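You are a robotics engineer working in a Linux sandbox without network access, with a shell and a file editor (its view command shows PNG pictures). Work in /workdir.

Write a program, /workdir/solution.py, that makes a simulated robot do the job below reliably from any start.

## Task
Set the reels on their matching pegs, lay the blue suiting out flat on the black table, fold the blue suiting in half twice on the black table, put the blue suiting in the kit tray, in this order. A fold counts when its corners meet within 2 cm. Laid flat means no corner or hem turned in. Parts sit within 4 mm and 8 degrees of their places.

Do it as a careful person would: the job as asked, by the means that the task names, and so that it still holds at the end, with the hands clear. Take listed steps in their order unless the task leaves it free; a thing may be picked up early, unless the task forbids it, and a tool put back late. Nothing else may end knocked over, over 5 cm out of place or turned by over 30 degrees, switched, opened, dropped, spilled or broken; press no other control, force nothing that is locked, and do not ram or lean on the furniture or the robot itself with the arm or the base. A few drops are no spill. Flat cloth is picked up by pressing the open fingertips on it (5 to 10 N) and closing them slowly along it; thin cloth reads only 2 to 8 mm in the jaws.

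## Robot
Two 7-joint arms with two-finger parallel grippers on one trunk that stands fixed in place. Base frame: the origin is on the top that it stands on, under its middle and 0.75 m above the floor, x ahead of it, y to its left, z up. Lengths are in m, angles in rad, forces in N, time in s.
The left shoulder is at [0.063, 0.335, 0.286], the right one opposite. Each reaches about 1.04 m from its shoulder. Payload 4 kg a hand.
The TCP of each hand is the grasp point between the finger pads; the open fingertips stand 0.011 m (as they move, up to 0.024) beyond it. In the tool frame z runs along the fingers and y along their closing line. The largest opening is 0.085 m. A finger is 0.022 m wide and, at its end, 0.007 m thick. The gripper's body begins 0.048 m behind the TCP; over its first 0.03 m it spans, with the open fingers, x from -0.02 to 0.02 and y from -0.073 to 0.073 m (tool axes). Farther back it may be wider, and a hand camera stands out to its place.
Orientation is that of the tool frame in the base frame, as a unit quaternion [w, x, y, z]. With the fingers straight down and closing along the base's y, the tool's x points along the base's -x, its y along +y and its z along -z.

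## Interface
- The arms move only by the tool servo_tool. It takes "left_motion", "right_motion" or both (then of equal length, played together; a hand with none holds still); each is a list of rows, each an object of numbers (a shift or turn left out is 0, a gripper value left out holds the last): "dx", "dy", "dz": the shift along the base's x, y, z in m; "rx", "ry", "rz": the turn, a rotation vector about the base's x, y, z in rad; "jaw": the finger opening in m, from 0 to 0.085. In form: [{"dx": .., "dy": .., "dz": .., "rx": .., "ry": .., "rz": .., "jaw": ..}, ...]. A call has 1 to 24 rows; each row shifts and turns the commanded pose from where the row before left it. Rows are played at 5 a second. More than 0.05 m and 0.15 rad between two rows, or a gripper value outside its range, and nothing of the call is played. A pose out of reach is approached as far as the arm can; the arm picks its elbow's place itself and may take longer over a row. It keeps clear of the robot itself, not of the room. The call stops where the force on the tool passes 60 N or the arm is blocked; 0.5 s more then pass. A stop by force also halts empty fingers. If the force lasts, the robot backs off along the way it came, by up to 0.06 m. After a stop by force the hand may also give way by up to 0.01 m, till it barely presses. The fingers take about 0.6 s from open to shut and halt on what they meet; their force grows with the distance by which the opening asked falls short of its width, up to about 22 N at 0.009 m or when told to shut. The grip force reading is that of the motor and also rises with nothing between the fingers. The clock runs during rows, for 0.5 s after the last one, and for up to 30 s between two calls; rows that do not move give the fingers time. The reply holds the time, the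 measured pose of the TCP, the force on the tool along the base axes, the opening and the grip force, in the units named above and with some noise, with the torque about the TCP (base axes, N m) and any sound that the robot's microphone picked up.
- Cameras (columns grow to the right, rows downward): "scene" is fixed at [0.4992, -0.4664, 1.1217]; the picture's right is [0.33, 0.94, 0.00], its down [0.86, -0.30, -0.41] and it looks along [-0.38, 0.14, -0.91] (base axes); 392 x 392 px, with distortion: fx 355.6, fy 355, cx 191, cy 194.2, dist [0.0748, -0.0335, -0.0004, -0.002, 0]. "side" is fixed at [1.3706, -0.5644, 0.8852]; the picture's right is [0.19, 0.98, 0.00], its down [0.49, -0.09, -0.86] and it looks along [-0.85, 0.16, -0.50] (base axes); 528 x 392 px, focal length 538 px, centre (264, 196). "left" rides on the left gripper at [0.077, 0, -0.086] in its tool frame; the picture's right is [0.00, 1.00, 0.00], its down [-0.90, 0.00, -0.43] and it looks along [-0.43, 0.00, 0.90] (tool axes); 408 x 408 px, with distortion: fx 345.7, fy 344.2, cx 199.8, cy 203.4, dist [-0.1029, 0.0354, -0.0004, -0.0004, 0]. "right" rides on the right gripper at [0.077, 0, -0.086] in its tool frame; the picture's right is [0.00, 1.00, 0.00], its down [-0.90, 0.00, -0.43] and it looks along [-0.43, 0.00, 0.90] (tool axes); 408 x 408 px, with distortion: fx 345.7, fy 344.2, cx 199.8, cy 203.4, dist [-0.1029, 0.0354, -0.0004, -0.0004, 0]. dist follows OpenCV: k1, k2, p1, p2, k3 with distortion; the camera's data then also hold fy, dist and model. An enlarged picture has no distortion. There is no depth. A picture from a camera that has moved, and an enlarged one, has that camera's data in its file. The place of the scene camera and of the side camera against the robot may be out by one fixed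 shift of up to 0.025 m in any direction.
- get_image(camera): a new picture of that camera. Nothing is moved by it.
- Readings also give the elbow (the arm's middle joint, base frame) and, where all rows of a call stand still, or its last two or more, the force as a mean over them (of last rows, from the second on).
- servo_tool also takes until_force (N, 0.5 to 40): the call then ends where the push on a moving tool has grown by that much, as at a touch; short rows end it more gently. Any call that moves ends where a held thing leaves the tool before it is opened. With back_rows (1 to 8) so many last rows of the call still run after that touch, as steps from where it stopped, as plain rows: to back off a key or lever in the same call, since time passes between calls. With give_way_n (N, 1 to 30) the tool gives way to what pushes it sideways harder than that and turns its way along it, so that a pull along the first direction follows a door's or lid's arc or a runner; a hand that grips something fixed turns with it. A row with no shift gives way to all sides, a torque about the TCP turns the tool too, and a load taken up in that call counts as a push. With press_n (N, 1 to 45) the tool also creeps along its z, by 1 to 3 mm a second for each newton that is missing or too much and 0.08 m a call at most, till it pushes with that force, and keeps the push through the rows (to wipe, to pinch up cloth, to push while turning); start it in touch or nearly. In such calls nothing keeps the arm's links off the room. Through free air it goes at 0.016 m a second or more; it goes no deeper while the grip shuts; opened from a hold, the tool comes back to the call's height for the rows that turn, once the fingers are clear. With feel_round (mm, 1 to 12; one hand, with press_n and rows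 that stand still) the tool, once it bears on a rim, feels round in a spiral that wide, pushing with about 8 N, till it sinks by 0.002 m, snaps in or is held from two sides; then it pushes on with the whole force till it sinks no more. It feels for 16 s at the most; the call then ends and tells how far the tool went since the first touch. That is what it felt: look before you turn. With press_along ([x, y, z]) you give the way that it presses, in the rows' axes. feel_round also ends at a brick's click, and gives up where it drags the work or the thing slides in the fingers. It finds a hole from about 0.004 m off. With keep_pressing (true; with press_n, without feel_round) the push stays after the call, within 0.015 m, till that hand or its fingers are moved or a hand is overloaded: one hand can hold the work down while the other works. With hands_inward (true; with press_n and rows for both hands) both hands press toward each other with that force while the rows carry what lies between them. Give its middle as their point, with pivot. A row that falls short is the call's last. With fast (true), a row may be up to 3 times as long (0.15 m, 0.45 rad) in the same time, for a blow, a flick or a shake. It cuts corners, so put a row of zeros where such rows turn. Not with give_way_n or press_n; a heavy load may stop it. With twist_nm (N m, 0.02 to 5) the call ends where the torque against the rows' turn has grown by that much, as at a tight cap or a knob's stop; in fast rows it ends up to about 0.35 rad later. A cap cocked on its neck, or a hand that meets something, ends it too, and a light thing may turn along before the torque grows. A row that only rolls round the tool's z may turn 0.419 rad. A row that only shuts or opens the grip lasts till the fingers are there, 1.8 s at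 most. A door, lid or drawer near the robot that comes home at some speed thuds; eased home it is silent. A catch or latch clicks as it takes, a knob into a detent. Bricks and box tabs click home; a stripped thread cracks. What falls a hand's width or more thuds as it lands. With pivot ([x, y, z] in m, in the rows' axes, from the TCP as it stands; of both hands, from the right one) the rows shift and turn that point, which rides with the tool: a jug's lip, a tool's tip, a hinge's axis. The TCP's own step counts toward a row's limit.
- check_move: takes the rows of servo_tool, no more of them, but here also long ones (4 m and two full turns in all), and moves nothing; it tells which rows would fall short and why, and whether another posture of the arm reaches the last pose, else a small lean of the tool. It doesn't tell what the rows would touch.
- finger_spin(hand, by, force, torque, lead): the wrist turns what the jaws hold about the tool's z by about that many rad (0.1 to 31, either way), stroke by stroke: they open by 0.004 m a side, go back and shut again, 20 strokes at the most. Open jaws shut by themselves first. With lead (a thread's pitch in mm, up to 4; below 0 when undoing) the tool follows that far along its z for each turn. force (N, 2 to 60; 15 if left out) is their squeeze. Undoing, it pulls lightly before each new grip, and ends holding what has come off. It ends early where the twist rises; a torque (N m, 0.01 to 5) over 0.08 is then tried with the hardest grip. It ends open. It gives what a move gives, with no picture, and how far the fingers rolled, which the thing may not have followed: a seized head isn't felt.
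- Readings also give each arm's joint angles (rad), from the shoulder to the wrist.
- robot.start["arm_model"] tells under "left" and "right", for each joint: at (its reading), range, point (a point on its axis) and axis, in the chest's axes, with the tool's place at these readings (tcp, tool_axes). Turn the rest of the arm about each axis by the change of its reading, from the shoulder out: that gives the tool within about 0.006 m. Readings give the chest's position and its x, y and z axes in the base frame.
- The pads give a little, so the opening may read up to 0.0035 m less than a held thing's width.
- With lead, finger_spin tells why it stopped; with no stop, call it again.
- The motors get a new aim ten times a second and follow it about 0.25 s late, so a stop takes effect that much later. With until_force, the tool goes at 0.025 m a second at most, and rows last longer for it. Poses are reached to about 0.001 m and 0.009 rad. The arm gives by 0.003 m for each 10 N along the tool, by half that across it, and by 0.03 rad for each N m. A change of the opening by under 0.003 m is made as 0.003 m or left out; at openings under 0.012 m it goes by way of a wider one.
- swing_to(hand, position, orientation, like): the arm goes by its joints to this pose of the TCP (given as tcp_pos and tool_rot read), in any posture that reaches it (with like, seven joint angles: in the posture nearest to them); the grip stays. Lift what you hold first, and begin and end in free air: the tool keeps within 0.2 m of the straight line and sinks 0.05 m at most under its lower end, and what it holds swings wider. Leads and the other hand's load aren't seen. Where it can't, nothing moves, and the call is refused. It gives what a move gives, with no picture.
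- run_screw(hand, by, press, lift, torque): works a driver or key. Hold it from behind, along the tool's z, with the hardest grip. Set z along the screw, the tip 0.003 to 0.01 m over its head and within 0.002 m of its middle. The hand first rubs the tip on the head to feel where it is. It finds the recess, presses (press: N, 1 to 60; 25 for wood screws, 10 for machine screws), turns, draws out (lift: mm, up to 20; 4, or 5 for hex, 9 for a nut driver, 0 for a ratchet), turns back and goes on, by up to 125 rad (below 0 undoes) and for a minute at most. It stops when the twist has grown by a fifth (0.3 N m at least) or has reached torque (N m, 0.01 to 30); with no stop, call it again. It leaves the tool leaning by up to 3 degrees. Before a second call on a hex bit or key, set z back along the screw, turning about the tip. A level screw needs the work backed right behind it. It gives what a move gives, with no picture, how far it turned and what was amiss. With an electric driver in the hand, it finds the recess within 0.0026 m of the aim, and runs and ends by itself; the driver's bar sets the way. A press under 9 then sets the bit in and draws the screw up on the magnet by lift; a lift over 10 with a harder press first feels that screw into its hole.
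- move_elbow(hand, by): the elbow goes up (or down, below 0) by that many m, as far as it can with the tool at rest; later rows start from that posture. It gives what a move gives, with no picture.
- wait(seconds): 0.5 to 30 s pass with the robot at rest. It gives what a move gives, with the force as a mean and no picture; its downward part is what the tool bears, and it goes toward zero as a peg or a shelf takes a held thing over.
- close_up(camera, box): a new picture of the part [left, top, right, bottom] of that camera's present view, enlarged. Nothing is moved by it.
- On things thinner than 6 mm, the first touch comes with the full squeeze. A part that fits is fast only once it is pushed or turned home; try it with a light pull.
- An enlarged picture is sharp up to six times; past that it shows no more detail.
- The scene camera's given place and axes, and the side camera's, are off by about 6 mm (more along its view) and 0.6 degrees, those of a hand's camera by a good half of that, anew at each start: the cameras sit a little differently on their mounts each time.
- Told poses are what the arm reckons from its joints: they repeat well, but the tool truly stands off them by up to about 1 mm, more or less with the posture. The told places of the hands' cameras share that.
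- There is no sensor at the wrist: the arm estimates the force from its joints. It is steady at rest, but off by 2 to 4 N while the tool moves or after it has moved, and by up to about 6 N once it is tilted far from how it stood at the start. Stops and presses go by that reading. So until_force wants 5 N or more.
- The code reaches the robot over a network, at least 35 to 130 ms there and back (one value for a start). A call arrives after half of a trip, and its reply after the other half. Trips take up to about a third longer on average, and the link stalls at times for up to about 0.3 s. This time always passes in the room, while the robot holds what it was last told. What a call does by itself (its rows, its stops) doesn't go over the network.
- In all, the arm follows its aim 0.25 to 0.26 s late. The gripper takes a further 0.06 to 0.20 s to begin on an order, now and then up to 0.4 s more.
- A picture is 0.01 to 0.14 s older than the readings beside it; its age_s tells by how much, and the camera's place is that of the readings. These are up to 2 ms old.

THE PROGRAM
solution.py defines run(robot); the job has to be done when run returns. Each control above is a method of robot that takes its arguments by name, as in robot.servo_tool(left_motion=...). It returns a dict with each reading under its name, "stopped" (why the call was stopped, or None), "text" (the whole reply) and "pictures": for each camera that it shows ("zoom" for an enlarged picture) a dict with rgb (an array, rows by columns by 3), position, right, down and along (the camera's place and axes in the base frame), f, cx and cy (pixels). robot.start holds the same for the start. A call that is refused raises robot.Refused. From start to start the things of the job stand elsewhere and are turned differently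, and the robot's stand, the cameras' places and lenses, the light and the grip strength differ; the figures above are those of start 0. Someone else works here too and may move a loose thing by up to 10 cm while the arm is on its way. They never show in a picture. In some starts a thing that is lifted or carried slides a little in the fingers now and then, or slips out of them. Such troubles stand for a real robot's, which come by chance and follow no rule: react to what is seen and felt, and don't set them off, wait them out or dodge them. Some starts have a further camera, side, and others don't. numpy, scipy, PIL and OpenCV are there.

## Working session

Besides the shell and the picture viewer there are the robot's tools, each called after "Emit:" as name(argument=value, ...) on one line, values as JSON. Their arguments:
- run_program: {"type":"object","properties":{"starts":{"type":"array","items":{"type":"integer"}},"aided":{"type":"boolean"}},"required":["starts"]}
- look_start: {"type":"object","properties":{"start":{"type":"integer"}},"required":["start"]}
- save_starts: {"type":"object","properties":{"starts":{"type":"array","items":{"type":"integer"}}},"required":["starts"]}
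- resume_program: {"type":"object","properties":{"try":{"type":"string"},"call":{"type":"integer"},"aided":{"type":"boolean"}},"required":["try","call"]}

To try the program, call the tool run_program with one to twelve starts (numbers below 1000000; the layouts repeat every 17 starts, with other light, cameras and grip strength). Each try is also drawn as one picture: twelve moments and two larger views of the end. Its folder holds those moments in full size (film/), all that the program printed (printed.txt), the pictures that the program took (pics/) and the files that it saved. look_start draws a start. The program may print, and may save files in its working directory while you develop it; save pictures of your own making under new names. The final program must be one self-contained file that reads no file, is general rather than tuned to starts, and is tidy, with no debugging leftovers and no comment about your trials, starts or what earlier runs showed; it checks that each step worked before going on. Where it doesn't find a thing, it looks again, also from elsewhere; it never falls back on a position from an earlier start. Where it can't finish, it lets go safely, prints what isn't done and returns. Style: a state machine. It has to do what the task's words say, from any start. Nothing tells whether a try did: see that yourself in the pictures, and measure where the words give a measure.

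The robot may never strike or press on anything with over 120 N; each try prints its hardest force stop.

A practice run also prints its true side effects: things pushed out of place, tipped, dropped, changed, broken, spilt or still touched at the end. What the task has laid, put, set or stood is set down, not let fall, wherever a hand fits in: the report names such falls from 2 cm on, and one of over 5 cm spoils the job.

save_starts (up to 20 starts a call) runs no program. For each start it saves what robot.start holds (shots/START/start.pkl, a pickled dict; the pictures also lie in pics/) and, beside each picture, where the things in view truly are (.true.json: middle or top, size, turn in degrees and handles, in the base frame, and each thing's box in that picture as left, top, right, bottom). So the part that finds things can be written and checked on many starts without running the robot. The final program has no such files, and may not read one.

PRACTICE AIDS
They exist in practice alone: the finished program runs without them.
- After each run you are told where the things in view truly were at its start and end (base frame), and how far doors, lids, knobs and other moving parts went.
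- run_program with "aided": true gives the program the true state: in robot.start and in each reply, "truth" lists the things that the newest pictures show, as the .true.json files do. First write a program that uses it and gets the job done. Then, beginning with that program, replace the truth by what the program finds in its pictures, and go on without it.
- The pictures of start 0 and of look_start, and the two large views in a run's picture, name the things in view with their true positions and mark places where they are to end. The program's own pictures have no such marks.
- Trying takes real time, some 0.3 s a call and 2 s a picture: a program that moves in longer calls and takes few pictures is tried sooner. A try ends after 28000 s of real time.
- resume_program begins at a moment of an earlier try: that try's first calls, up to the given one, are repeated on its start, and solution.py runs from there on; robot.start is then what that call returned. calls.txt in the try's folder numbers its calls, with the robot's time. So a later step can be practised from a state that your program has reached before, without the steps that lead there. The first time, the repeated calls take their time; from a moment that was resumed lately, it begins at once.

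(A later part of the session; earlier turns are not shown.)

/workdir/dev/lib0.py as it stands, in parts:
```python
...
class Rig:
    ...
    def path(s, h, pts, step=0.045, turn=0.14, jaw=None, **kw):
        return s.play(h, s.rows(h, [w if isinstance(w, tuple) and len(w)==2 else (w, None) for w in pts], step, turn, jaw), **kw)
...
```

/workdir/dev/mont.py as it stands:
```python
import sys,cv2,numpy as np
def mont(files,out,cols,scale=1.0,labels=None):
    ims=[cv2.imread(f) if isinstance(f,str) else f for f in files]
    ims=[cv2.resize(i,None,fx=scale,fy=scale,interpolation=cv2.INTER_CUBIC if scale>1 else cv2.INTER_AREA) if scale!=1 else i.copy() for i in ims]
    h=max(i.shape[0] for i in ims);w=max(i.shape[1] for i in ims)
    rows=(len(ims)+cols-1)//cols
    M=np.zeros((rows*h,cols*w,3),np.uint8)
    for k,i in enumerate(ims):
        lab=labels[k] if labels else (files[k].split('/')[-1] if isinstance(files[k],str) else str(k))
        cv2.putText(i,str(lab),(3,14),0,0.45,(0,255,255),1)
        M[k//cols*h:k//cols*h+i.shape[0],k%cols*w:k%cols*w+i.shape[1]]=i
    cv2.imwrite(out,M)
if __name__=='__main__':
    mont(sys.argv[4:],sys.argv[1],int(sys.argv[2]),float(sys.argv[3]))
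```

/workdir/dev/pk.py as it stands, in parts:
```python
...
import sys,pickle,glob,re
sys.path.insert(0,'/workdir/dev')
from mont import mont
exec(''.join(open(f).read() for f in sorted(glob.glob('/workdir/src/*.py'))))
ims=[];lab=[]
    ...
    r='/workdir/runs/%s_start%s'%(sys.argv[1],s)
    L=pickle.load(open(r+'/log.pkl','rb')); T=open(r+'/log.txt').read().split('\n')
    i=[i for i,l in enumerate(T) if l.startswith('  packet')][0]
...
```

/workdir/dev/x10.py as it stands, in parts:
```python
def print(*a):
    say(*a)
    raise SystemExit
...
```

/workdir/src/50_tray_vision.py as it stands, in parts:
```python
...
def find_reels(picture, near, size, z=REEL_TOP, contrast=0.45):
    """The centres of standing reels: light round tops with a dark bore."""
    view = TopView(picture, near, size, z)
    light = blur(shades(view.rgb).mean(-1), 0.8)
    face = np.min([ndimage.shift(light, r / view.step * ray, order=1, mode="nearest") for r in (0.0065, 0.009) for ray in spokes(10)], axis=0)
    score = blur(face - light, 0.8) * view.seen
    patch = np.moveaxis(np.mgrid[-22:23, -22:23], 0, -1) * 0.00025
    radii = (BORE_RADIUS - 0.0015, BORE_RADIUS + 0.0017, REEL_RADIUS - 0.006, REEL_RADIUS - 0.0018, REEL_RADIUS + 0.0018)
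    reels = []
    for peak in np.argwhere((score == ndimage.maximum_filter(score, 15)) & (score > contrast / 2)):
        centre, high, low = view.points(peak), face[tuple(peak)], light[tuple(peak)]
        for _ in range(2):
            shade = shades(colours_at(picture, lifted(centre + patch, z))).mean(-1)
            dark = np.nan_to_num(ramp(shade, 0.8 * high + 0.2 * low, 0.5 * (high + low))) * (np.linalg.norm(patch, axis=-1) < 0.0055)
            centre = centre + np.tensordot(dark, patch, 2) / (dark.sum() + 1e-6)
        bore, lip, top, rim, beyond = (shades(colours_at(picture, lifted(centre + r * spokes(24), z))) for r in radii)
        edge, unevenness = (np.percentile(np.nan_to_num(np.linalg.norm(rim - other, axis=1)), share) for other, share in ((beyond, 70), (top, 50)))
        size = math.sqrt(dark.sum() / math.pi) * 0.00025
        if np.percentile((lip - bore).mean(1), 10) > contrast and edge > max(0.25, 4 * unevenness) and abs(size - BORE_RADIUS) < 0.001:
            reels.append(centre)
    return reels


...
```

View /workdir/view/a.png

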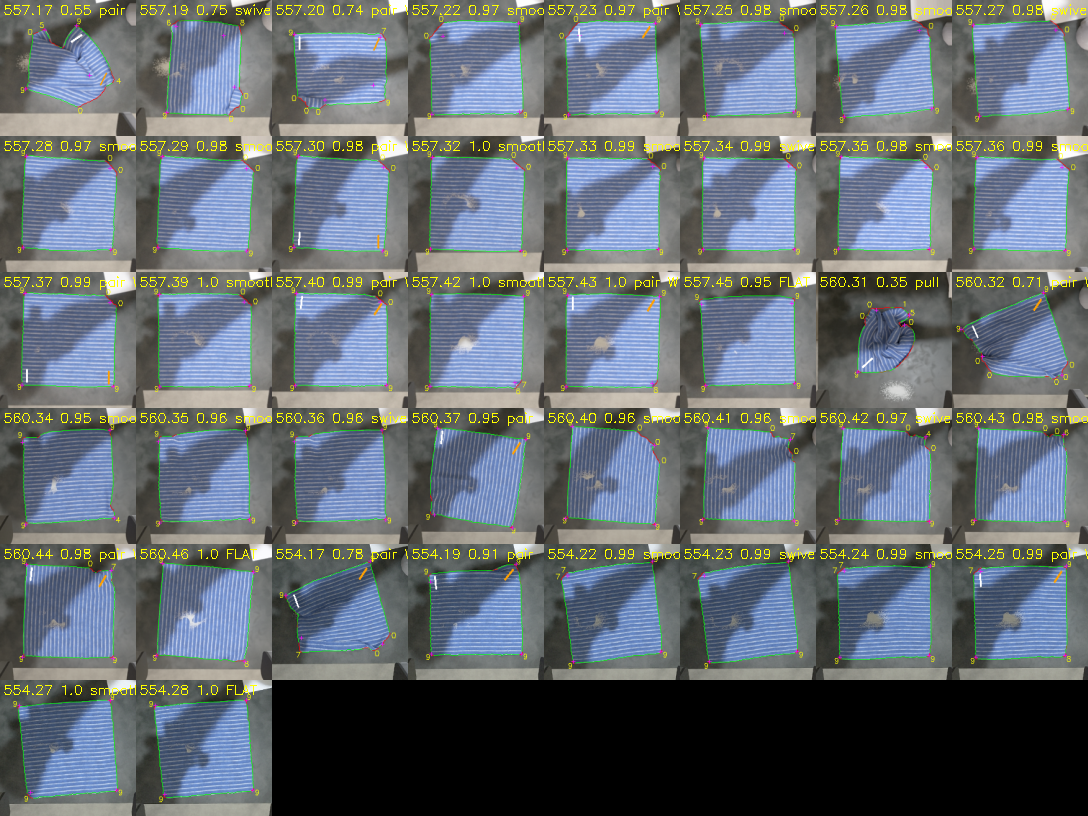

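```bash
cd /workdir && cat > dev/f3.py <<'EOF'
# lower hem through each fold: out = length beyond the table's edge (mm), right/left
import sys,glob,re
import numpy as np
def C(m): return np.array(eval(m[m.index('[['):m.index(']]')+2]))
def out(c): return int(round(np.sign(c[0]-380)*np.hypot(c[0]-380,min(c[2],0))))
for run in sys.argv[1:]:
  for r in sorted(glob.glob('/workdir/runs/'+run+'*')):
    T=open(r+'/log.txt').read().split('\n'); o=''
    for i,l in enumerate(T):
        if l.startswith('   T hang') and any('T back' in m for m in T[i:i+3]):
            c=C(l); low=np.argsort(c[:,2])[:2]; up=np.argsort(c[:,2])[2:]
            low=low[np.argsort(c[low,1])]; up=up[np.argsort(c[up,1])]
            o+=' || F%d'%(1 if np.ptp(c[:,1])>220 else 2)
            for m in T[i+1:i+16]:
                t=m.split()[1] if m.startswith('   T') else ''
                if t in('look','laid'): o+=' %s%d,%d'%(t[:2],*[out(C(m)[k]) for k in low])
                if m.startswith('  hem'): o+=' (%s)'%','.join(str(int(v[0]-380)) if v else '-' for v in list(eval(m[5:]).values())[::-1])
                if t=='left': o+=' up%d,%d'%tuple(out(C(m)[k]) for k in up); break
    print(r[-3:],o)
EOF
python dev/f3.py 059 062; python - <<'EOF'
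import glob,numpy as np
for r in sorted(glob.glob('/workdir/runs/062*')):
    T=open(r+'/log.txt').read().split('\n')
    for i,l in enumerate(T):
        if l.startswith('  smooth'):
            a=T[i-2]; b=[m for m in T[i:] if m.startswith('look')][0]
            A,B=(np.array(eval(x[x.index('[['):])) for x in (a,b))
            d=np.array(eval(l[9:l.index(']')+1]))*1000; k=np.argmin(np.linalg.norm(A[:,:2]-d,axis=1)); o=[j for j in range(4) if j!=k]
            print(r[-3:],l[9:].replace(' ',''),'tip-dent',(A[k,:2]-d).round(),'z',A[k,2],'->',B[k,2],'tip moved',(B[k]-A[k])[:2],'rest',(B[o]-A[o]).mean(0)[:2].round())
EOF
```

```text
539  || F1 (-15,-20) lo-11,-20 la-13,-17 up-13,-14 || F2 (-25,-26) lo-22,-24 la-17,-19 up-22,-16
540  || F1 (-17,-19) lo-18,-19 la-16,-17 up-14,-14 || F2 (-20,-23) lo-29,-21 la-24,-16 up-19,-25
541 
542  || F1 (11,9) lo11,10 (0,-4) lo-1,-1 la-2,3 up-3,1 || F2 (-17,-18) lo-21,-19 la-16,-14 up-12,-15
543 
544  || F1 (-15,-24) lo-11,-24 la-10,-21 up-8,-19
545  || F1 (-19,-25) lo-14,-27 la-14,-27 up-14,-21 || F2 (-32,-32) lo-28,-27 la-27,-25 up-29,-25
546 
547  || F1 (-17,-15) lo-14,-15 la-13,-14 up-16,-14 || F2 (-21,-23) lo-19,-21 la-17,-19 up-14,-18
548  || F1 (11,-10) lo13,-13 (-1,-22) lo1,-24 la6,-23 up0,-22 || F2 (-14,-15) lo-16,-11 la-15,-11 up-18,-9
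549  || F1 (-30,-40) lo-29,-40 la-28,-40 up-29,-36 || F2 (-34,-39) lo-32,-32 la-22,-22 up-29,-20
550 
551  || F1 (13,12) lo20,14 (0,-5) lo4,-5 la5,-2 up3,-10 || F2 (11,3) lo13,15 (-9,-17) lo-8,-6 la-6,-5 up-3,-7
552  || F1 (9,10) lo27,25 (7,9) lo28,27 (9,11) lo16,13 la15,14 up9,10 || F2 (2,3) lo-8,3 la-1,10 up1,3
553  || F1 (10,11) lo30,20 (9,-3) lo9,-2 (-4,-14) lo-5,-13 la-4,-9 up-7,-19 || F2 (-25,-26) lo-25,-29 la-23,-28 up-18,-18
554  || F1 (10,-12) lo9,-15 (4,-20) lo3,-22 la6,-18 up-4,-19 || F2 (-2,0) lo-5,-8 la-2,-5 up-3,0
555  || F1 (14,12) lo20,14 (2,2) lo7,2 la28,12 up3,-9 || F1 (12,10) lo18,9 (-4,-8) lo1,-9 la3,-4 up-2,-8 || F2 (-12,-4) lo-12,-10 la-11,-8 up-8,-11
556  || F1 (12,15) lo20,16 (-5,-6) lo-1,-7 la2,-7 up-1,-9 || F2 (-2,0) lo-14,1 la-5,9 up1,4
557  || F1 (11,-29) lo12,-50 (3,-40) lo4,-57 la16,-49 up2,-38
558  || F1 (12,9) lo19,14 (4,-1) lo7,-1 la14,0 up5,-11 || F2 (-21,-19) lo-23,-22 la-20,-19 up-15,-24
559  || F1 (14,12) lo26,11 (-2,-12) lo0,-14 la2,-14 up-1,-17 || F2 (-8,-6) lo-19,-8 la-11,-1 up-6,-8
560  || F1 (15,10) lo25,21 (-2,-8) lo0,-8 la-1,-6 up0,-11 || F2 (-27,-27) lo-25,-25 la-24,-24 up-22,-26
561  || F1 (7,10) lo15,14 (-4,-2) lo3,0 la2,2 up-2,-1 || F2 (-2,-2) lo-5,2 la0,8 up2,2
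562  || F1 (9,-12) lo12,-14 (-1,-21) lo1,-23 la3,-20 up-2,-18 || F2 (2,-1) lo3,0 la8,5 up3,8
553 [0.028,-0.755]0.013[-0.83,-0.55][123.0,0.0,3.0] tip-dent [13.  1.] z 0 -> 0 tip moved [-2  1] rest [0. 0.]
554 [0.076,-0.763]0.013[-0.64,-0.77][140.0,0.0,3.0] tip-dent [10. 23.] z 0 -> 0 tip moved [0 1] rest [0. 0.]
554 [0.058,-0.782]0.016[-0.7,-0.71][135.0,0.0,3.0] tip-dent [13. 23.] z 0 -> 0 tip moved [1 1] rest [0. 0.]
554 [0.367,-0.736]0.009[0.77,-0.64][50.0,0.0,-3.0] tip-dent [-19.   9.] z 11 -> 12 tip moved [ 7 -5] rest [0. 0.]
557 [0.067,-0.752]0.036[-0.72,-0.7][134.0,0.0,3.0] tip-dent [50. 43.] z 0 -> 0 tip moved [-2  1] rest [0. 0.]
557 [0.065,-0.46]0.031[-0.76,0.65][49.0,-24.0,3.0] tip-dent [ 41. -28.] z 9 -> 9 tip moved [-56  39] rest [-48.  46.]
557 [0.012,-0.42]0.027[-0.76,0.65][49.0,-32.0,3.0] tip-dent [ 38. -29.] z 9 -> 6 tip moved [-12  10] rest [-11.   8.]
557 [0.062,-0.472]0.022[-0.67,0.75][42.0,-24.0,3.0] tip-dent [ 21. -25.] z 8 -> 7 tip moved [-29  34] rest [-27.  30.]
557 [0.032,-0.439]0.02[-0.69,0.72][44.0,-32.0,3.0] tip-dent [ 22. -24.] z 7 -> 2 tip moved [-4  2] rest [0. 0.]
557 [0.078,-0.46]0.027[-0.71,0.71][45.0,-32.0,3.0] tip-dent [ 29. -26.] z 7 -> 7 tip moved [-40  36] rest [-34.  38.]
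557 [0.043,-0.427]0.022[-0.73,0.68][47.0,-32.0,3.0] tip-dent [ 24. -23.] z 7 -> 4 tip moved [-2  0] rest [-0.  0.]
557 [0.06,-0.474]0.02[-0.69,0.73][43.0,-24.0,3.0] tip-dent [ 19. -22.] z 4 -> 7 tip moved [-28  32] rest [-28.  31.]
557 [0.028,-0.442]0.021[-0.72,0.7][46.0,-32.0,3.0] tip-dent [ 23. -22.] z 7 -> 3 tip moved [-3  0] rest [0. 0.]
557 [0.068,-0.467]0.025[-0.74,0.67][48.0,-24.0,3.0] tip-dent [ 27. -23.] z 7 -> 2 tip moved [-5  6] rest [-7.  6.]
557 [0.366,-0.48]0.014[0.69,0.73][137.0,0.0,-3.0] tip-dent [-18. -21.] z 11 -> 19 tip moved [2 4] rest [0. 0.]
560 [0.051,-0.708]0.016[-0.91,-0.41][114.0,0.0,3.0] tip-dent [ 32. -43.] z 0 -> 0 tip moved [-5 -2] rest [-4. -4.]
560 [0.031,-0.467]0.013[-0.8,0.61][53.0,-24.0,3.0] tip-dent [10. -6.] z 0 -> 0 tip moved [-2  2] rest [0. 0.]
560 [0.066,-0.439]0.044[-0.63,0.78][39.0,-32.0,3.0] tip-dent [ 39. -22.] z 0 -> 0 tip moved [-34  13] rest [-16.  19.]
560 [0.051,-0.435]0.025[-0.68,0.73][43.0,-32.0,3.0] tip-dent [ 20. -13.] z 0 -> 2 tip moved [-9  1] rest [ 0. -0.]
560 [0.058,-0.479]0.016[-0.64,0.77][40.0,-24.0,3.0] tip-dent [  4. -12.] z 3 -> 2 tip moved [-2 -1] rest [0. 0.]
```

```bash
cd /workdir && cat > /tmp/rl3.py <<'EOF'
import sys,pickle,glob,re
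sys.path.insert(0,'/workdir/dev')
from mont import mont
src=''.join(open(f).read() for f in sorted(glob.glob('/workdir/src/*.py')))
src=src.replace("        if np.percentile((lip - bore)","        D.append((centre, np.percentile((lip - bore).mean(1), 10), edge, unevenness, size))\n        if np.percentile((lip - bore)")
D=[]
exec(src)
ims=[];lab=[]
for r in ('062_start560',):
    L=pickle.load(open('/workdir/runs/'+r+'/log.pkl','rb'))
    for k,e in enumerate(L[:31]):
        if e['cam']!='left' or e['tcp']['left'][2]>0.04: continue
        D.clear(); p=np.array(e['tcp']['left'][0])
        t=min([t for t in e['truth'] if 'reel' in t['name']],key=lambda t:np.linalg.norm(np.array(t['centre'])-p))
        c=np.array(t['centre'])
        F=find_reels(e['pic'],c,0.05,c[2]+0.026,0.2)
        print(k,t['name'],'reel-tcp',((c-p)*1000).round(1),{a:b for a,b in t.items() if a not in('name','centre','size','box')},[((d[0]-p[:2])*1000).round(1).tolist()+np.round(d[1:5],4).tolist() for d in D])
        ims.append(np.ascontiguousarray(e['pic']['rgb'][150:408,75:333,::-1])); lab.append(str(k))
mont(ims,'/workdir/view/a.png',7,0.85,lab)
EOF
python /tmp/rl3.py; grep -h "in hand" runs/062_*/log.txt | awk '{print $4,$5,$7,$8}' | tr '\n' ' '
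```

```text
5 orange thread reel reel-tcp [ -0.7   0.2 -28.2] {'yaw': 2.0, 'tilt': 0, 'foot_top_z': [0.047, 0.1]} [[-1.7, -2.6, 0.534, 0.5931, 0.1172, 0.0039], [15.0, -18.9, 0.2877, 0.0865, 0.0915, 0.0032]]
7 purple thread reel reel-tcp [ -1.2  -0.4 -28.5] {'yaw': 1.0, 'tilt': 1, 'foot_top_z': [0.047, 0.1]} [[-2.1, -3.1, 0.585, 0.6791, 0.0836, 0.004], [14.9, -19.5, 0.1855, 0.1162, 0.065, 0.0034], [15.2, 13.2, 0.1828, 0.1135, 0.0872, 0.0032]]
9 teal thread reel reel-tcp [ -0.2   0.4 -28.7] {'yaw': 1.0, 'tilt': 0, 'foot_top_z': [0.048, 0.1]} [[-2.0, -2.8, 0.4738, 0.313, 0.1697, 0.004], [14.7, 13.9, 0.1627, 0.1602, 0.1265, 0.0034], [15.5, -18.6, 0.3229, 0.1608, 0.0919, 0.0029]]
14 teal thread reel reel-tcp [ -0.2   0.7 -28.4] {'yaw': 2.0, 'tilt': 0, 'foot_top_z': [0.048, 0.1]} [[-1.5, -2.3, 0.5155, 0.4244, 0.1782, 0.004], [15.3, 14.0, 0.2242, 0.1729, 0.1232, 0.003], [15.2, -18.5, 0.3142, 0.1182, 0.0875, 0.003]]
16 cream thread reel reel-tcp [ -0.4   0.7 -28.8] {'yaw': 1.0, 'tilt': 1, 'foot_top_z': [0.048, 0.1]} [[-1.2, -2.4, 0.43, 0.435, 0.2413, 0.0041], [16.8, -18.6, 0.0675, 0.2208, 0.0841, 0.0033]]
21 cream thread reel reel-tcp [  0.2  -0.7 -28.5] {'yaw': 1.0, 'tilt': 0, 'foot_top_z': [0.048, 0.1]} [[-1.2, -3.1, 0.4387, 0.4642, 0.2133, 0.0041], [15.8, -19.7, 0.0744, 0.1933, 0.1514, 0.0034]]
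26 cream thread reel reel-tcp [  1.1   0.  -28.8] {'yaw': 1.0, 'tilt': 0, 'foot_top_z': [0.048, 0.1]} [[-1.1, -3.0, 0.463, 0.437, 0.2077, 0.0041], [16.5, -19.4, 0.0526, 0.2046, 0.086, 0.0032]]
[[0.8, 0.7]] [-0.3, -0.2] [[1.6, 0.7]] [-0.6, -0.1] [[0.6, 0.6]] [-0.4, -0.4] [[0.7, 0.7]] [-0.1, -0.6] [[-0.2, 0.8]] [-1.1, -0.1] [[0.5, 0.2]] [-1.5, -0.2] [[-0.5, 0.3]] [-1.4, 0.0] [[-0.9, 0.5]] [-1.3, -0.2] [[1.6, -1.4]] [-0.3, 0.7] [[1.6, -1.6]] [-0.3, 0.5] [[0.4, -1.6]] [-0.5, 0.3] [[1.1, -1.2]] [-0.4, 0.5] [[-0.6, 0.6]] [-1.1, -0.5] [[-1.7, 0.8]] [-1.7, -0.1] [[-0.5, 0.5]] [-1.2, -0.8] [[-0.0, 0.6]] [-1.0, -1.6] [[0.2, 0.3]] [-0.6, 0.2] [[0.1, -0.3]] [-0.6, 0.7] [[0.7, 0.3]] [-0.3, 0.4] [[0.7, 0.5]] [-0.5, 0.7] [[-1.6, -0.3]] [0.0, 0.8] [[-2.1, 0.1]] [-0.1, 0.6] [[-1.6, 1.5]] [-0.2, 1.0] [[-1.5, 1.1]] [-0.1, 1.4] [[-0.1, 0.5]] [0.1, 0.3] [[-0.4, 0.1]] [0.0, 0.2] [[-0.4, 0.3]] [-0.2, 0.5] [[-0.8, -0.2]] [-0.3, 0.5] [[-0.2, 0.4]] [-0.1, -0.7] [[1.9, -0.4]] [0.1, -0.5] [[-0.1, 0.1]] [0.4, -0.8] [[-1.0, -0.2]] [-0.1, -0.7] [[-1.6, -0.1]] [0.1, -1.2] [[-0.9, -0.3]] [-0.1, -1.6] [[-0.9, 0.1]] [0.5, -1.3] [[-1.6, -0.3]] [0.1, -1.5] [[-2.6, 0.8]] [1.5, -1.9] [[-2.3, -0.6]] [1.4, -2.0] [[-0.2, 0.7]] [0.8, -0.3] [] disc -0.6] gap [[1.1, -1.1]] [-0.0, 0.7] [[0.8, -1.1]] [-0.2, 0.2] [[1.9, -1.5]] [-0.4, 0.4] [[0.5, -1.4]] [-0.2, 0.9] [[1.2, -0.4]] [0.0, -0.0] [[0.2, -0.3]] [0.1, -0.1] [[0.2, -0.5]] [0.1, 0.5] [[0.3, -0.9]] [-0.0, 0.7] 
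```

View /workdir/view/a.png

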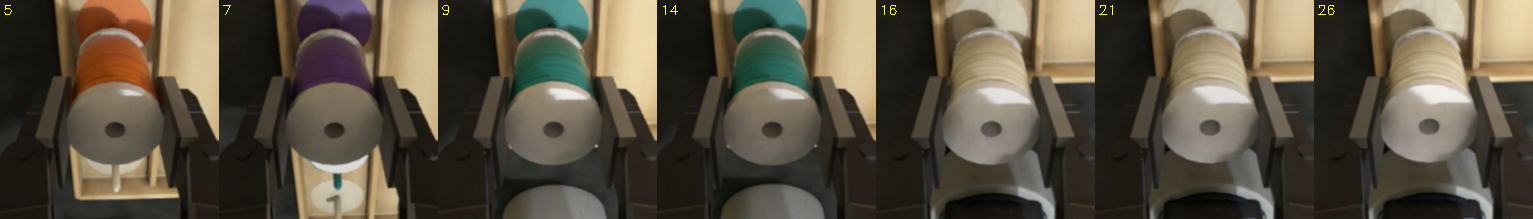

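```bash
cd /workdir; cp -r src src_bak_062; wc -l src/*; cat src/10_head.py src/20_geometry.py src/30_rig.py
```

```text
   17 src/10_head.py
  117 src/20_geometry.py
  223 src/30_rig.py
  183 src/40_cloth_vision.py
  223 src/50_tray_vision.py
  145 src/60_reels.py
  372 src/70_flat.py
  205 src/80_fold.py
   63 src/85_stow.py
   81 src/90_job.py
 1629 total
"""Reels onto their pegs; the blue suiting laid flat, folded twice and put in the kit tray.

The job is a state machine (class Job). Every state starts from a fresh look, so a slip or a
thing that was moved only sends it back to the state that deals with what is seen then.
"""
import math
from collections import Counter
from contextlib import suppress

import cv2
import numpy as np
from scipy import ndimage
from scipy.optimize import least_squares, linear_sum_assignment
from scipy.spatial.transform import Rotation

deg = math.radians


# ---------------------------------------------------------------- geometry and cameras

FINGERS_DOWN = np.diag([-1.0, 1.0, -1.0])
UP = np.array([0, 0, 0.06, 0, 0, 0])  # added to a pose, takes the fingers clear of the work


def unit(v):
    return np.asarray(v, float) / max(np.linalg.norm(v), 1e-9)


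def heading(angle):
    return np.array([math.cos(angle), math.sin(angle)])


def bearing(v):
    return math.atan2(v[1], v[0])


def left_of(v):
    return np.array([-v[1], v[0]])


def nearest_turn(angle, to, period=2 * math.pi):
    """The angle, give or take whole periods, that lies nearest to another."""
    return to + (angle - to + period / 2) % period - period / 2


def ramp(x, zero, one):
    return np.clip((x - zero) / (one - zero), 0.0, 1.0)


def pose(xy, z, yaw, tilt=0.0, roll=0.0):
    """A hand pose. The jaws close across yaw, tilt leans the wrist toward yaw, and roll leans it
    toward the right of yaw."""
    return np.array([xy[0], xy[1], z, yaw, tilt, roll], float)


def tool_axes(p):
    return Rotation.from_euler("ZYX", p[3:]).as_matrix() @ FINGERS_DOWN


def project(picture, points):
    """Pixels at which a picture shows points of the base frame."""
    d = np.asarray(points, float) - picture["position"]
    depth = np.maximum(d @ picture["along"], 1e-3)
    x, y = d @ picture["right"] / depth, d @ picture["down"] / depth
    if picture.get("dist") is not None:
        k1, k2, p1, p2, k3 = picture["dist"]
        r2 = np.minimum(x * x + y * y, 1.0)
        k = 1 + r2 * (k1 + r2 * (k2 + r2 * k3))
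        x, y = x * k + 2 * p1 * x * y + p2 * (r2 + 2 * x * x), y * k + p1 * (r2 + 2 * y * y) + 2 * p2 * x * y
    return np.stack([picture["f"] * x + picture["cx"], picture.get("fy", picture["f"]) * y + picture["cy"]], -1)


def on_level(picture, pixels, z):
    """Where the sight lines of pixels meet the level z."""
    pixels = np.asarray(pixels, float)
    camera = np.array([[picture["f"], 0, picture["cx"]], [0, picture.get("fy", picture["f"]), picture["cy"]], [0, 0, 1]])
    dist = np.array(picture["dist"] if picture.get("dist") is not None else [0.0] * 5, float)
    flat = cv2.undistortPoints(pixels.reshape(-1, 1, 2), camera, dist).reshape(pixels.shape)
    rays = flat[..., :1] * picture["right"] + flat[..., 1:] * picture["down"] + picture["along"]
    origin = np.asarray(picture["position"], float)
    return origin[:2] + rays[..., :2] * (z - origin[2]) / rays[..., 2:]


def remounted(picture, mount):
    """A picture with its camera shifted and turned, in its own axes, by these six numbers."""
    axes = np.array([picture["right"], picture["down"], picture["along"]], float).T
    right, down, along = (axes @ Rotation.from_rotvec(mount[3:]).as_matrix()).T
    return {**picture, "position": picture["position"] + axes @ mount[:3], "right": right, "down": down, "along": along}


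class TopView:
    """A picture redrawn on a level plane: rows run along x, columns along y."""

    def __init__(self, picture, centre, size, z=0.0, step=0.001):
        self.picture, self.step, self.origin = picture, step, np.asarray(centre, float)[:2] - size / 2
        ticks = np.arange(int(size / step)) * step
        self.x, self.y = np.meshgrid(self.origin[0] + ticks, self.origin[1] + ticks, indexing="ij")
        u, v = np.moveaxis(project(picture, np.dstack([self.x, self.y, np.full_like(self.x, z)])), -1, 0).astype(np.float32)
        rgb = np.asarray(picture["rgb"], np.float32)
        self.seen = (u >= 0) & (v >= 0) & (u <= rgb.shape[1] - 1) & (v <= rgb.shape[0] - 1)
        self.rgb = cv2.remap(rgb, u, v, cv2.INTER_LINEAR, borderMode=cv2.BORDER_REPLICATE)

    def points(self, cells):
        return self.origin + np.asarray(cells, float) * self.step

    def sample(self, field, points):
        cells = (np.asarray(points, float) - self.origin) / self.step
        return ndimage.map_coordinates(field, np.moveaxis(cells, -1, 0), order=1, mode="nearest")


def blur(image, sigma):
    return cv2.GaussianBlur(np.asarray(image, np.float32), (0, 0), sigma)


def disc(radius):
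    return cv2.getStructuringElement(cv2.MORPH_ELLIPSE, (2 * radius + 1, 2 * radius + 1))


def closed(mask, radius):
    return cv2.morphologyEx(mask.astype(np.uint8), cv2.MORPH_CLOSE, disc(radius)) > 0


def opened(mask, radius):
    return cv2.morphologyEx(mask.astype(np.uint8), cv2.MORPH_OPEN, disc(radius)) > 0


def grown(mask, radius):
    return cv2.dilate(mask.astype(np.uint8), disc(radius)) > 0


def largest(mask):
    labels, count = ndimage.label(mask)
    return labels == 1 + np.argmax(np.bincount(labels.ravel())[1:]) if count else mask


# ---------------------------------------------------------------- the robot

HANDS = ("left", "right")
HAND_CAMERA = np.array([0.077, 0.0, -0.086])  # in the tool frame
CAMERA_SQUINT = 0.444  # between a hand camera's view and its fingers
HAND_LENGTH = 0.307  # wrist to TCP
FINGER_WIDTH = 0.022
ARM_LENGTH = 0.72  # shoulder to wrist
WRIST_ROOM = 0.25  # the wrist has to keep that far from over its arm's base
PIN_FORCE = 8.0
ONE_PLY = 0.001  # the least opening that tells of cloth in the jaws


class Trouble(Exception):
    """A step didn't go as planned; the job lets go and looks again."""


class Rig:
    """Moves by absolute poses, and pictures of places."""

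    def __init__(self, robot):
        self.robot, self.now = robot, dict(robot.start)
        chest, axes = np.array(self.now["chest position"]), np.array(self.now["chest axes"])
        self.shoulder = {h: chest + np.array(self.now["arm_model"][h]["point"][1]) @ axes for h in HANDS}
        self.base = {h: (chest + np.array(self.now["arm_model"][h]["point"][0]) @ axes)[:2] for h in HANDS}
        self.yaw = {h: self.easy_yaw(h, self.now[h + "_tcp_pos"]) for h in HANDS}
        self.lens, self.mount = {}, {h: np.zeros(6) for h in HANDS}

    def call(self, tool, **arguments):
        try:
            reply = getattr(self.robot, tool)(**arguments)
        except self.robot.Refused as refusal:
            raise Trouble(f"{tool} was refused: {refusal}") from None
        self.now.update(reply)
        return reply

    def gap(self, hand):
        return self.now[hand + "_finger_gap"]

    def pose(self, hand):
        w, x, y, z = self.now[hand + "_tool_rot"]
        yaw, tilt, roll = Rotation.from_matrix(Rotation.from_quat([x, y, z, w]).as_matrix() @ FINGERS_DOWN).as_euler("ZYX")
        self.yaw[hand] = nearest_turn(yaw, self.yaw[hand])
        return np.array([*self.now[hand + "_tcp_pos"], self.yaw[hand], tilt, roll])

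    def easy_yaw(self, hand, xy):
        """The yaw at which the wrist is in the middle of its range."""
        return bearing(np.asarray(xy[:2]) - self.base[hand]) + math.pi

    def right_pose(self, spots, yaw):
        """The right hand's pose at the first of some spots, with the jaws closing across yaw. Near the
        arm's base the hand has to lean away from it."""
        tilt = max(np.radians([0, 8, -8, 16, -16, 24, -24, 32, -32]), key=lambda tilt: min(self.wrist_room(spots, yaw, tilt), WRIST_ROOM))
        return pose(spots[0], 0.025, yaw, tilt)

    def wrist_room(self, spots, yaw, tilt):
        """How near the right wrist comes to its arm's base while the fingers stand on these spots."""
        return np.linalg.norm(np.asarray(spots) + HAND_LENGTH * math.sin(tilt) * heading(yaw) - self.base["right"], axis=1).min()

    def play(self, rows, **options):
        """Plays {hand: rows}. Tells whether a touch that was asked for ended it."""
        for k in range(0, max(map(len, rows.values())), 24):
            stopped = self.call("servo_tool", **{h + "_motion": r[k:k + 24] for h, r in rows.items()}, **options)["stopped"]
            for hand in rows:
                self.pose(hand)
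            if stopped and "until_force" in options and "left the tool" not in stopped:
                return True
            if stopped:
                raise Trouble(stopped)
        return False

    def rows(self, ways, step, turn, jaw):
        """Rows that take the hands together through {hand: poses}, with one opening or one for each pose."""
        rows, last = {h: [] for h in ways}, [self.pose(h) for h in ways]
        for k, targets in enumerate(zip(*ways.values())):
            grip = {} if jaw is None else {"jaw": float(jaw[k] if np.ndim(jaw) else jaw)}
            n = max(max(np.linalg.norm((b - a)[:3]) / step, np.abs(b - a)[3:].sum() / turn) for a, b in zip(last, targets))
            for hand, track in zip(ways, np.linspace(last, targets, max(1, math.ceil(n)) + 1, axis=1)):
                for a, b in zip(track, track[1:]):
                    spin = Rotation.from_matrix(tool_axes(b) @ tool_axes(a).T).as_rotvec()
                    rows[hand].append(dict(zip(("dx", "dy", "dz", "rx", "ry", "rz"), map(float, [*(b - a)[:3], *spin])), **grip))
            last = targets
        return rows

    def move(self, ways, step=0.048, jaw=None, strict=True, **options):
        """Takes the hands through {hand: poses}. A hand that was under load ends a little off, so it gets a second go."""
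        for _ in range(2):
            touched = self.play(self.rows(ways, step, 0.145, jaw), **options)
            misses = {h: self.pose(h) - way[-1] for h, way in ways.items()}
            ways = {h: ways[h][-1:] for h, miss in misses.items() if np.linalg.norm(miss[:3]) > 0.008 or np.abs(miss[3:]).max() > 0.08}
            if touched or not strict or not ways:
                return touched
            jaw = None
            say('  SHORT', {h: r3(misses[h]) for h in ways}, 'of', [r3(w[0]) for w in ways.values()], *[r3(self.now[k + '_joint angles'], 1) for k in HANDS], [self.now[h + '_ft_force'] for h in ways], self.now['time'])
        raise Trouble(f"the {' and '.join(ways)} hand fell short of its pose")

    def swing(self, hand, target, like):
        """Takes a hand to a pose by its joints, in the posture nearest to some angles."""
        x, y, z, w = map(float, Rotation.from_matrix(tool_axes(target)).as_quat())
        stopped = self.call("swing_to", hand=hand, position=target[:3].tolist(), orientation=[w, x, y, z], like=like)["stopped"]
        self.yaw[hand] = target[3]
        if stopped:
            raise Trouble(stopped)

    def reaches(self, ways, jaw=None):
        rows = self.rows(ways, 0.5, 1.2, jaw)
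        return "every row is in reach" in self.call("check_move", **{h + "_motion": r for h, r in rows.items()})["text"]

    def trim(self, hand, target):
        """Takes out the millimetre that a move may leave."""
        miss = target[:3] - self.pose(hand)[:3]
        if np.linalg.norm(miss) > 0.0005:
            self.shift([hand], miss)

    def route(self, hand, target, height):
        """Poses that lead up to a height, round the arm's own base, and down to the target."""
        start = self.pose(hand)
        a, b = start[:2] - self.base[hand], target[:2] - self.base[hand]
        way = [np.r_[start[:2], max(start[2], height), start[3:]], np.r_[target[:2], max(target[2], height), target[3:]]]
        way = list(np.linspace(*way, 4))
        for p, s in zip(way, np.linspace(0, 1, 4)):
            radius = np.linalg.norm(a) * (1 - s) + np.linalg.norm(b) * s
            p[:2] = self.base[hand] + radius * heading(bearing(a) * (1 - s) + bearing(b) * s)
        return way + [target]

    def travel(self, targets, height=0.09, **options):
        self.move({h: self.route(h, t, height) for h, t in targets.items()}, **options)

    def shift(self, hands, by, rows=1, jaw=None, **options):
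        row = dict(zip(("dx", "dy", "dz"), (float(v) / rows for v in by)), **({} if jaw is None else {"jaw": float(jaw)}))
        return self.play({h: [row] * rows for h in hands}, **options)

    def rise(self, hands, z):
        """Lifts hands that are to hold nothing, whatever leaves the fingers on the way."""
        for _ in range(4):
            low = {h: [np.r_[self.pose(h)[:2], z, self.pose(h)[3:]]] for h in hands if self.pose(h)[2] < z - 0.01}
            if low:
                with suppress(Trouble):
                    self.move(low, step=0.03, strict=False)

    def station(self, hand, target, height, jaw):
        """Takes an empty hand to a pose well above the table. An arm that has wound itself toward its limits is swung back."""
        self.travel({hand: target}, height, jaw=jaw, strict=False)
        q, miss = self.now[hand + "_joint angles"], self.pose(hand) - target
        short = np.linalg.norm(miss[:3]) > 0.015 or np.abs(miss[3:]).max() > 0.1
        if short or abs(q[2]) > 1.3 or abs(math.sin(q[1]) * math.sin(q[2])) > 0.35:
            side, easy = 1 if hand == "right" else -1, self.easy_yaw(hand, target)
            with suppress(Trouble):
                self.swing(hand, target, [side * (easy - math.pi), 0.4, 0.0, 1.4, 0.0, 1.35, side * nearest_turn(target[3] - easy, 0.0)])
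            say('  untwist', hand, short, r3(q, 2), r3(self.now[hand + "_joint angles"], 2), r3(self.pose(hand) - target))

    def camera_pose(self, xy, height, yaw):
        """The hand pose that puts its camera over a place, looking nearly straight down."""
        p = pose(xy, height, yaw, 0.3)
        p[:3] -= tool_axes(p) @ HAND_CAMERA
        return p

    def picture(self, camera):
        self.lens[camera] = self.call("get_image", camera=camera)["pictures"][camera]
        return remounted(self.lens[camera], self.mount.get(camera, np.zeros(6)))

    def close_up(self, hand, point, size):
        """An enlarged picture of a square of that size around a point."""
        lens = self.lens.get(hand) or self.robot.start.get("pictures", {}).get(hand) or self.picture(hand)
        p = self.pose(hand)
        axes = tool_axes(p)
        s, c = math.sin(CAMERA_SQUINT), math.cos(CAMERA_SQUINT)
        lens = {**lens, "position": p[:3] + axes @ HAND_CAMERA, "right": axes[:, 1], "down": axes @ [-c, 0, -s], "along": axes @ [-s, 0, c]}
        side = min(lens["rgb"].shape[:2])
        half = min(side / 2, 0.5 * size * lens["f"] / ((np.asarray(point) - lens["position"]) @ lens["along"]))
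        u, v = np.clip(project(lens, point), half, side - half)
        box = [int(u - half), int(v - half), int(u + half), int(v + half)]
        return remounted(self.call("close_up", camera=hand, box=box)["pictures"]["zoom"], self.mount[hand])

    def pinch(self, targets, opening, floor=0.0):
        """Presses the open fingertips on the cloth at {hand: pose}, closes them slowly and lifts a
        little. Tells the openings that are left."""
        n = math.ceil(opening / 0.0048)
        rows = [{"jaw": float(j), "rz": 0.001 * (-1) ** k} for k, j in enumerate(np.linspace(opening, 0, n + 1)[1:])]
        empty = list(targets)
        for force in (7.0, 10.0):
            level = {h: np.r_[targets[h][:2], floor + touch_height(targets[h][4]) - 0.003, targets[h][3:]] for h in empty}
            self.travel(level, height=0.075 + 6 * floor, jaw=opening)
            press = {"press_n": force, "press_along": [0, 0, -1]}
            self.play({h: [{"jaw": opening}] * 3 for h in empty}, **press)
            self.play({h: rows + [{"rz": 0.001}] for h in empty}, **press)
            self.shift(empty, [0, 0, 0.014], rows=2)
            empty = [h for h in targets if self.gap(h) < ONE_PLY]
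            if not empty:
                return [self.gap(h) for h in targets]
            say('  missed', empty)
        raise Trouble("the pinch took no cloth")

    def let_go(self, hands, away):
        """Opens low over the table, and leaves the way the cloth was laid."""
        dx, dy = (float(v) for v in away)
        rows = [{"jaw": 0.028}, {"dx": dx, "dy": dy, "dz": 0.004}, {"dx": dx, "dy": dy, "dz": 0.02}, {"dz": 0.045}]
        self.play({h: rows for h in hands})

    def pin(self, targets, jaw=0.0, force=PIN_FORCE):
        """Presses the fingertips on the table at {hand: pose}."""
        touch = {h: np.r_[p[:2], touch_height(p[4], jaw), p[3:]] for h, p in targets.items()}
        self.travel({h: p + [0, 0, 0.016, 0, 0, 0] for h, p in touch.items()}, height=0.075, jaw=jaw)
        self.move({h: [p] for h, p in touch.items()}, step=0.006)
        self.play({h: [{"jaw": jaw}] * 2 for h in touch}, press_n=force, press_along=[0, 0, -1])

    def slide(self, shifts, turn=0.0, force=PIN_FORCE):
        """Draws pinned cloth over the table by {hand: shift}, turning it about one fixed point."""
        n = max(2, *(math.ceil(np.linalg.norm(by) / 0.012) for by in shifts.values()), math.ceil(abs(turn) / 0.08))
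        arc = np.exp(1j * turn * np.arange(n) / n)
        rows = {h: [{"dx": d.real, "dy": d.imag, "rz": float(turn / n)} for d in (complex(*by) * arc / arc.sum()).tolist()] for h, by in shifts.items()}
        self.play(rows, press_n=force, press_along=[0, 0, -1])


def finger_reach(jaw):
    """How far the fingertips stand beyond the TCP. They draw back as they open."""
    return 0.0245 - 0.0135 * (jaw / 0.085) ** 3


def touch_height(tilt, jaw=0.0):
    """The TCP's height when the fingertips touch the table."""
    return finger_reach(jaw) * math.cos(tilt) + 0.011 * abs(math.sin(tilt))
```

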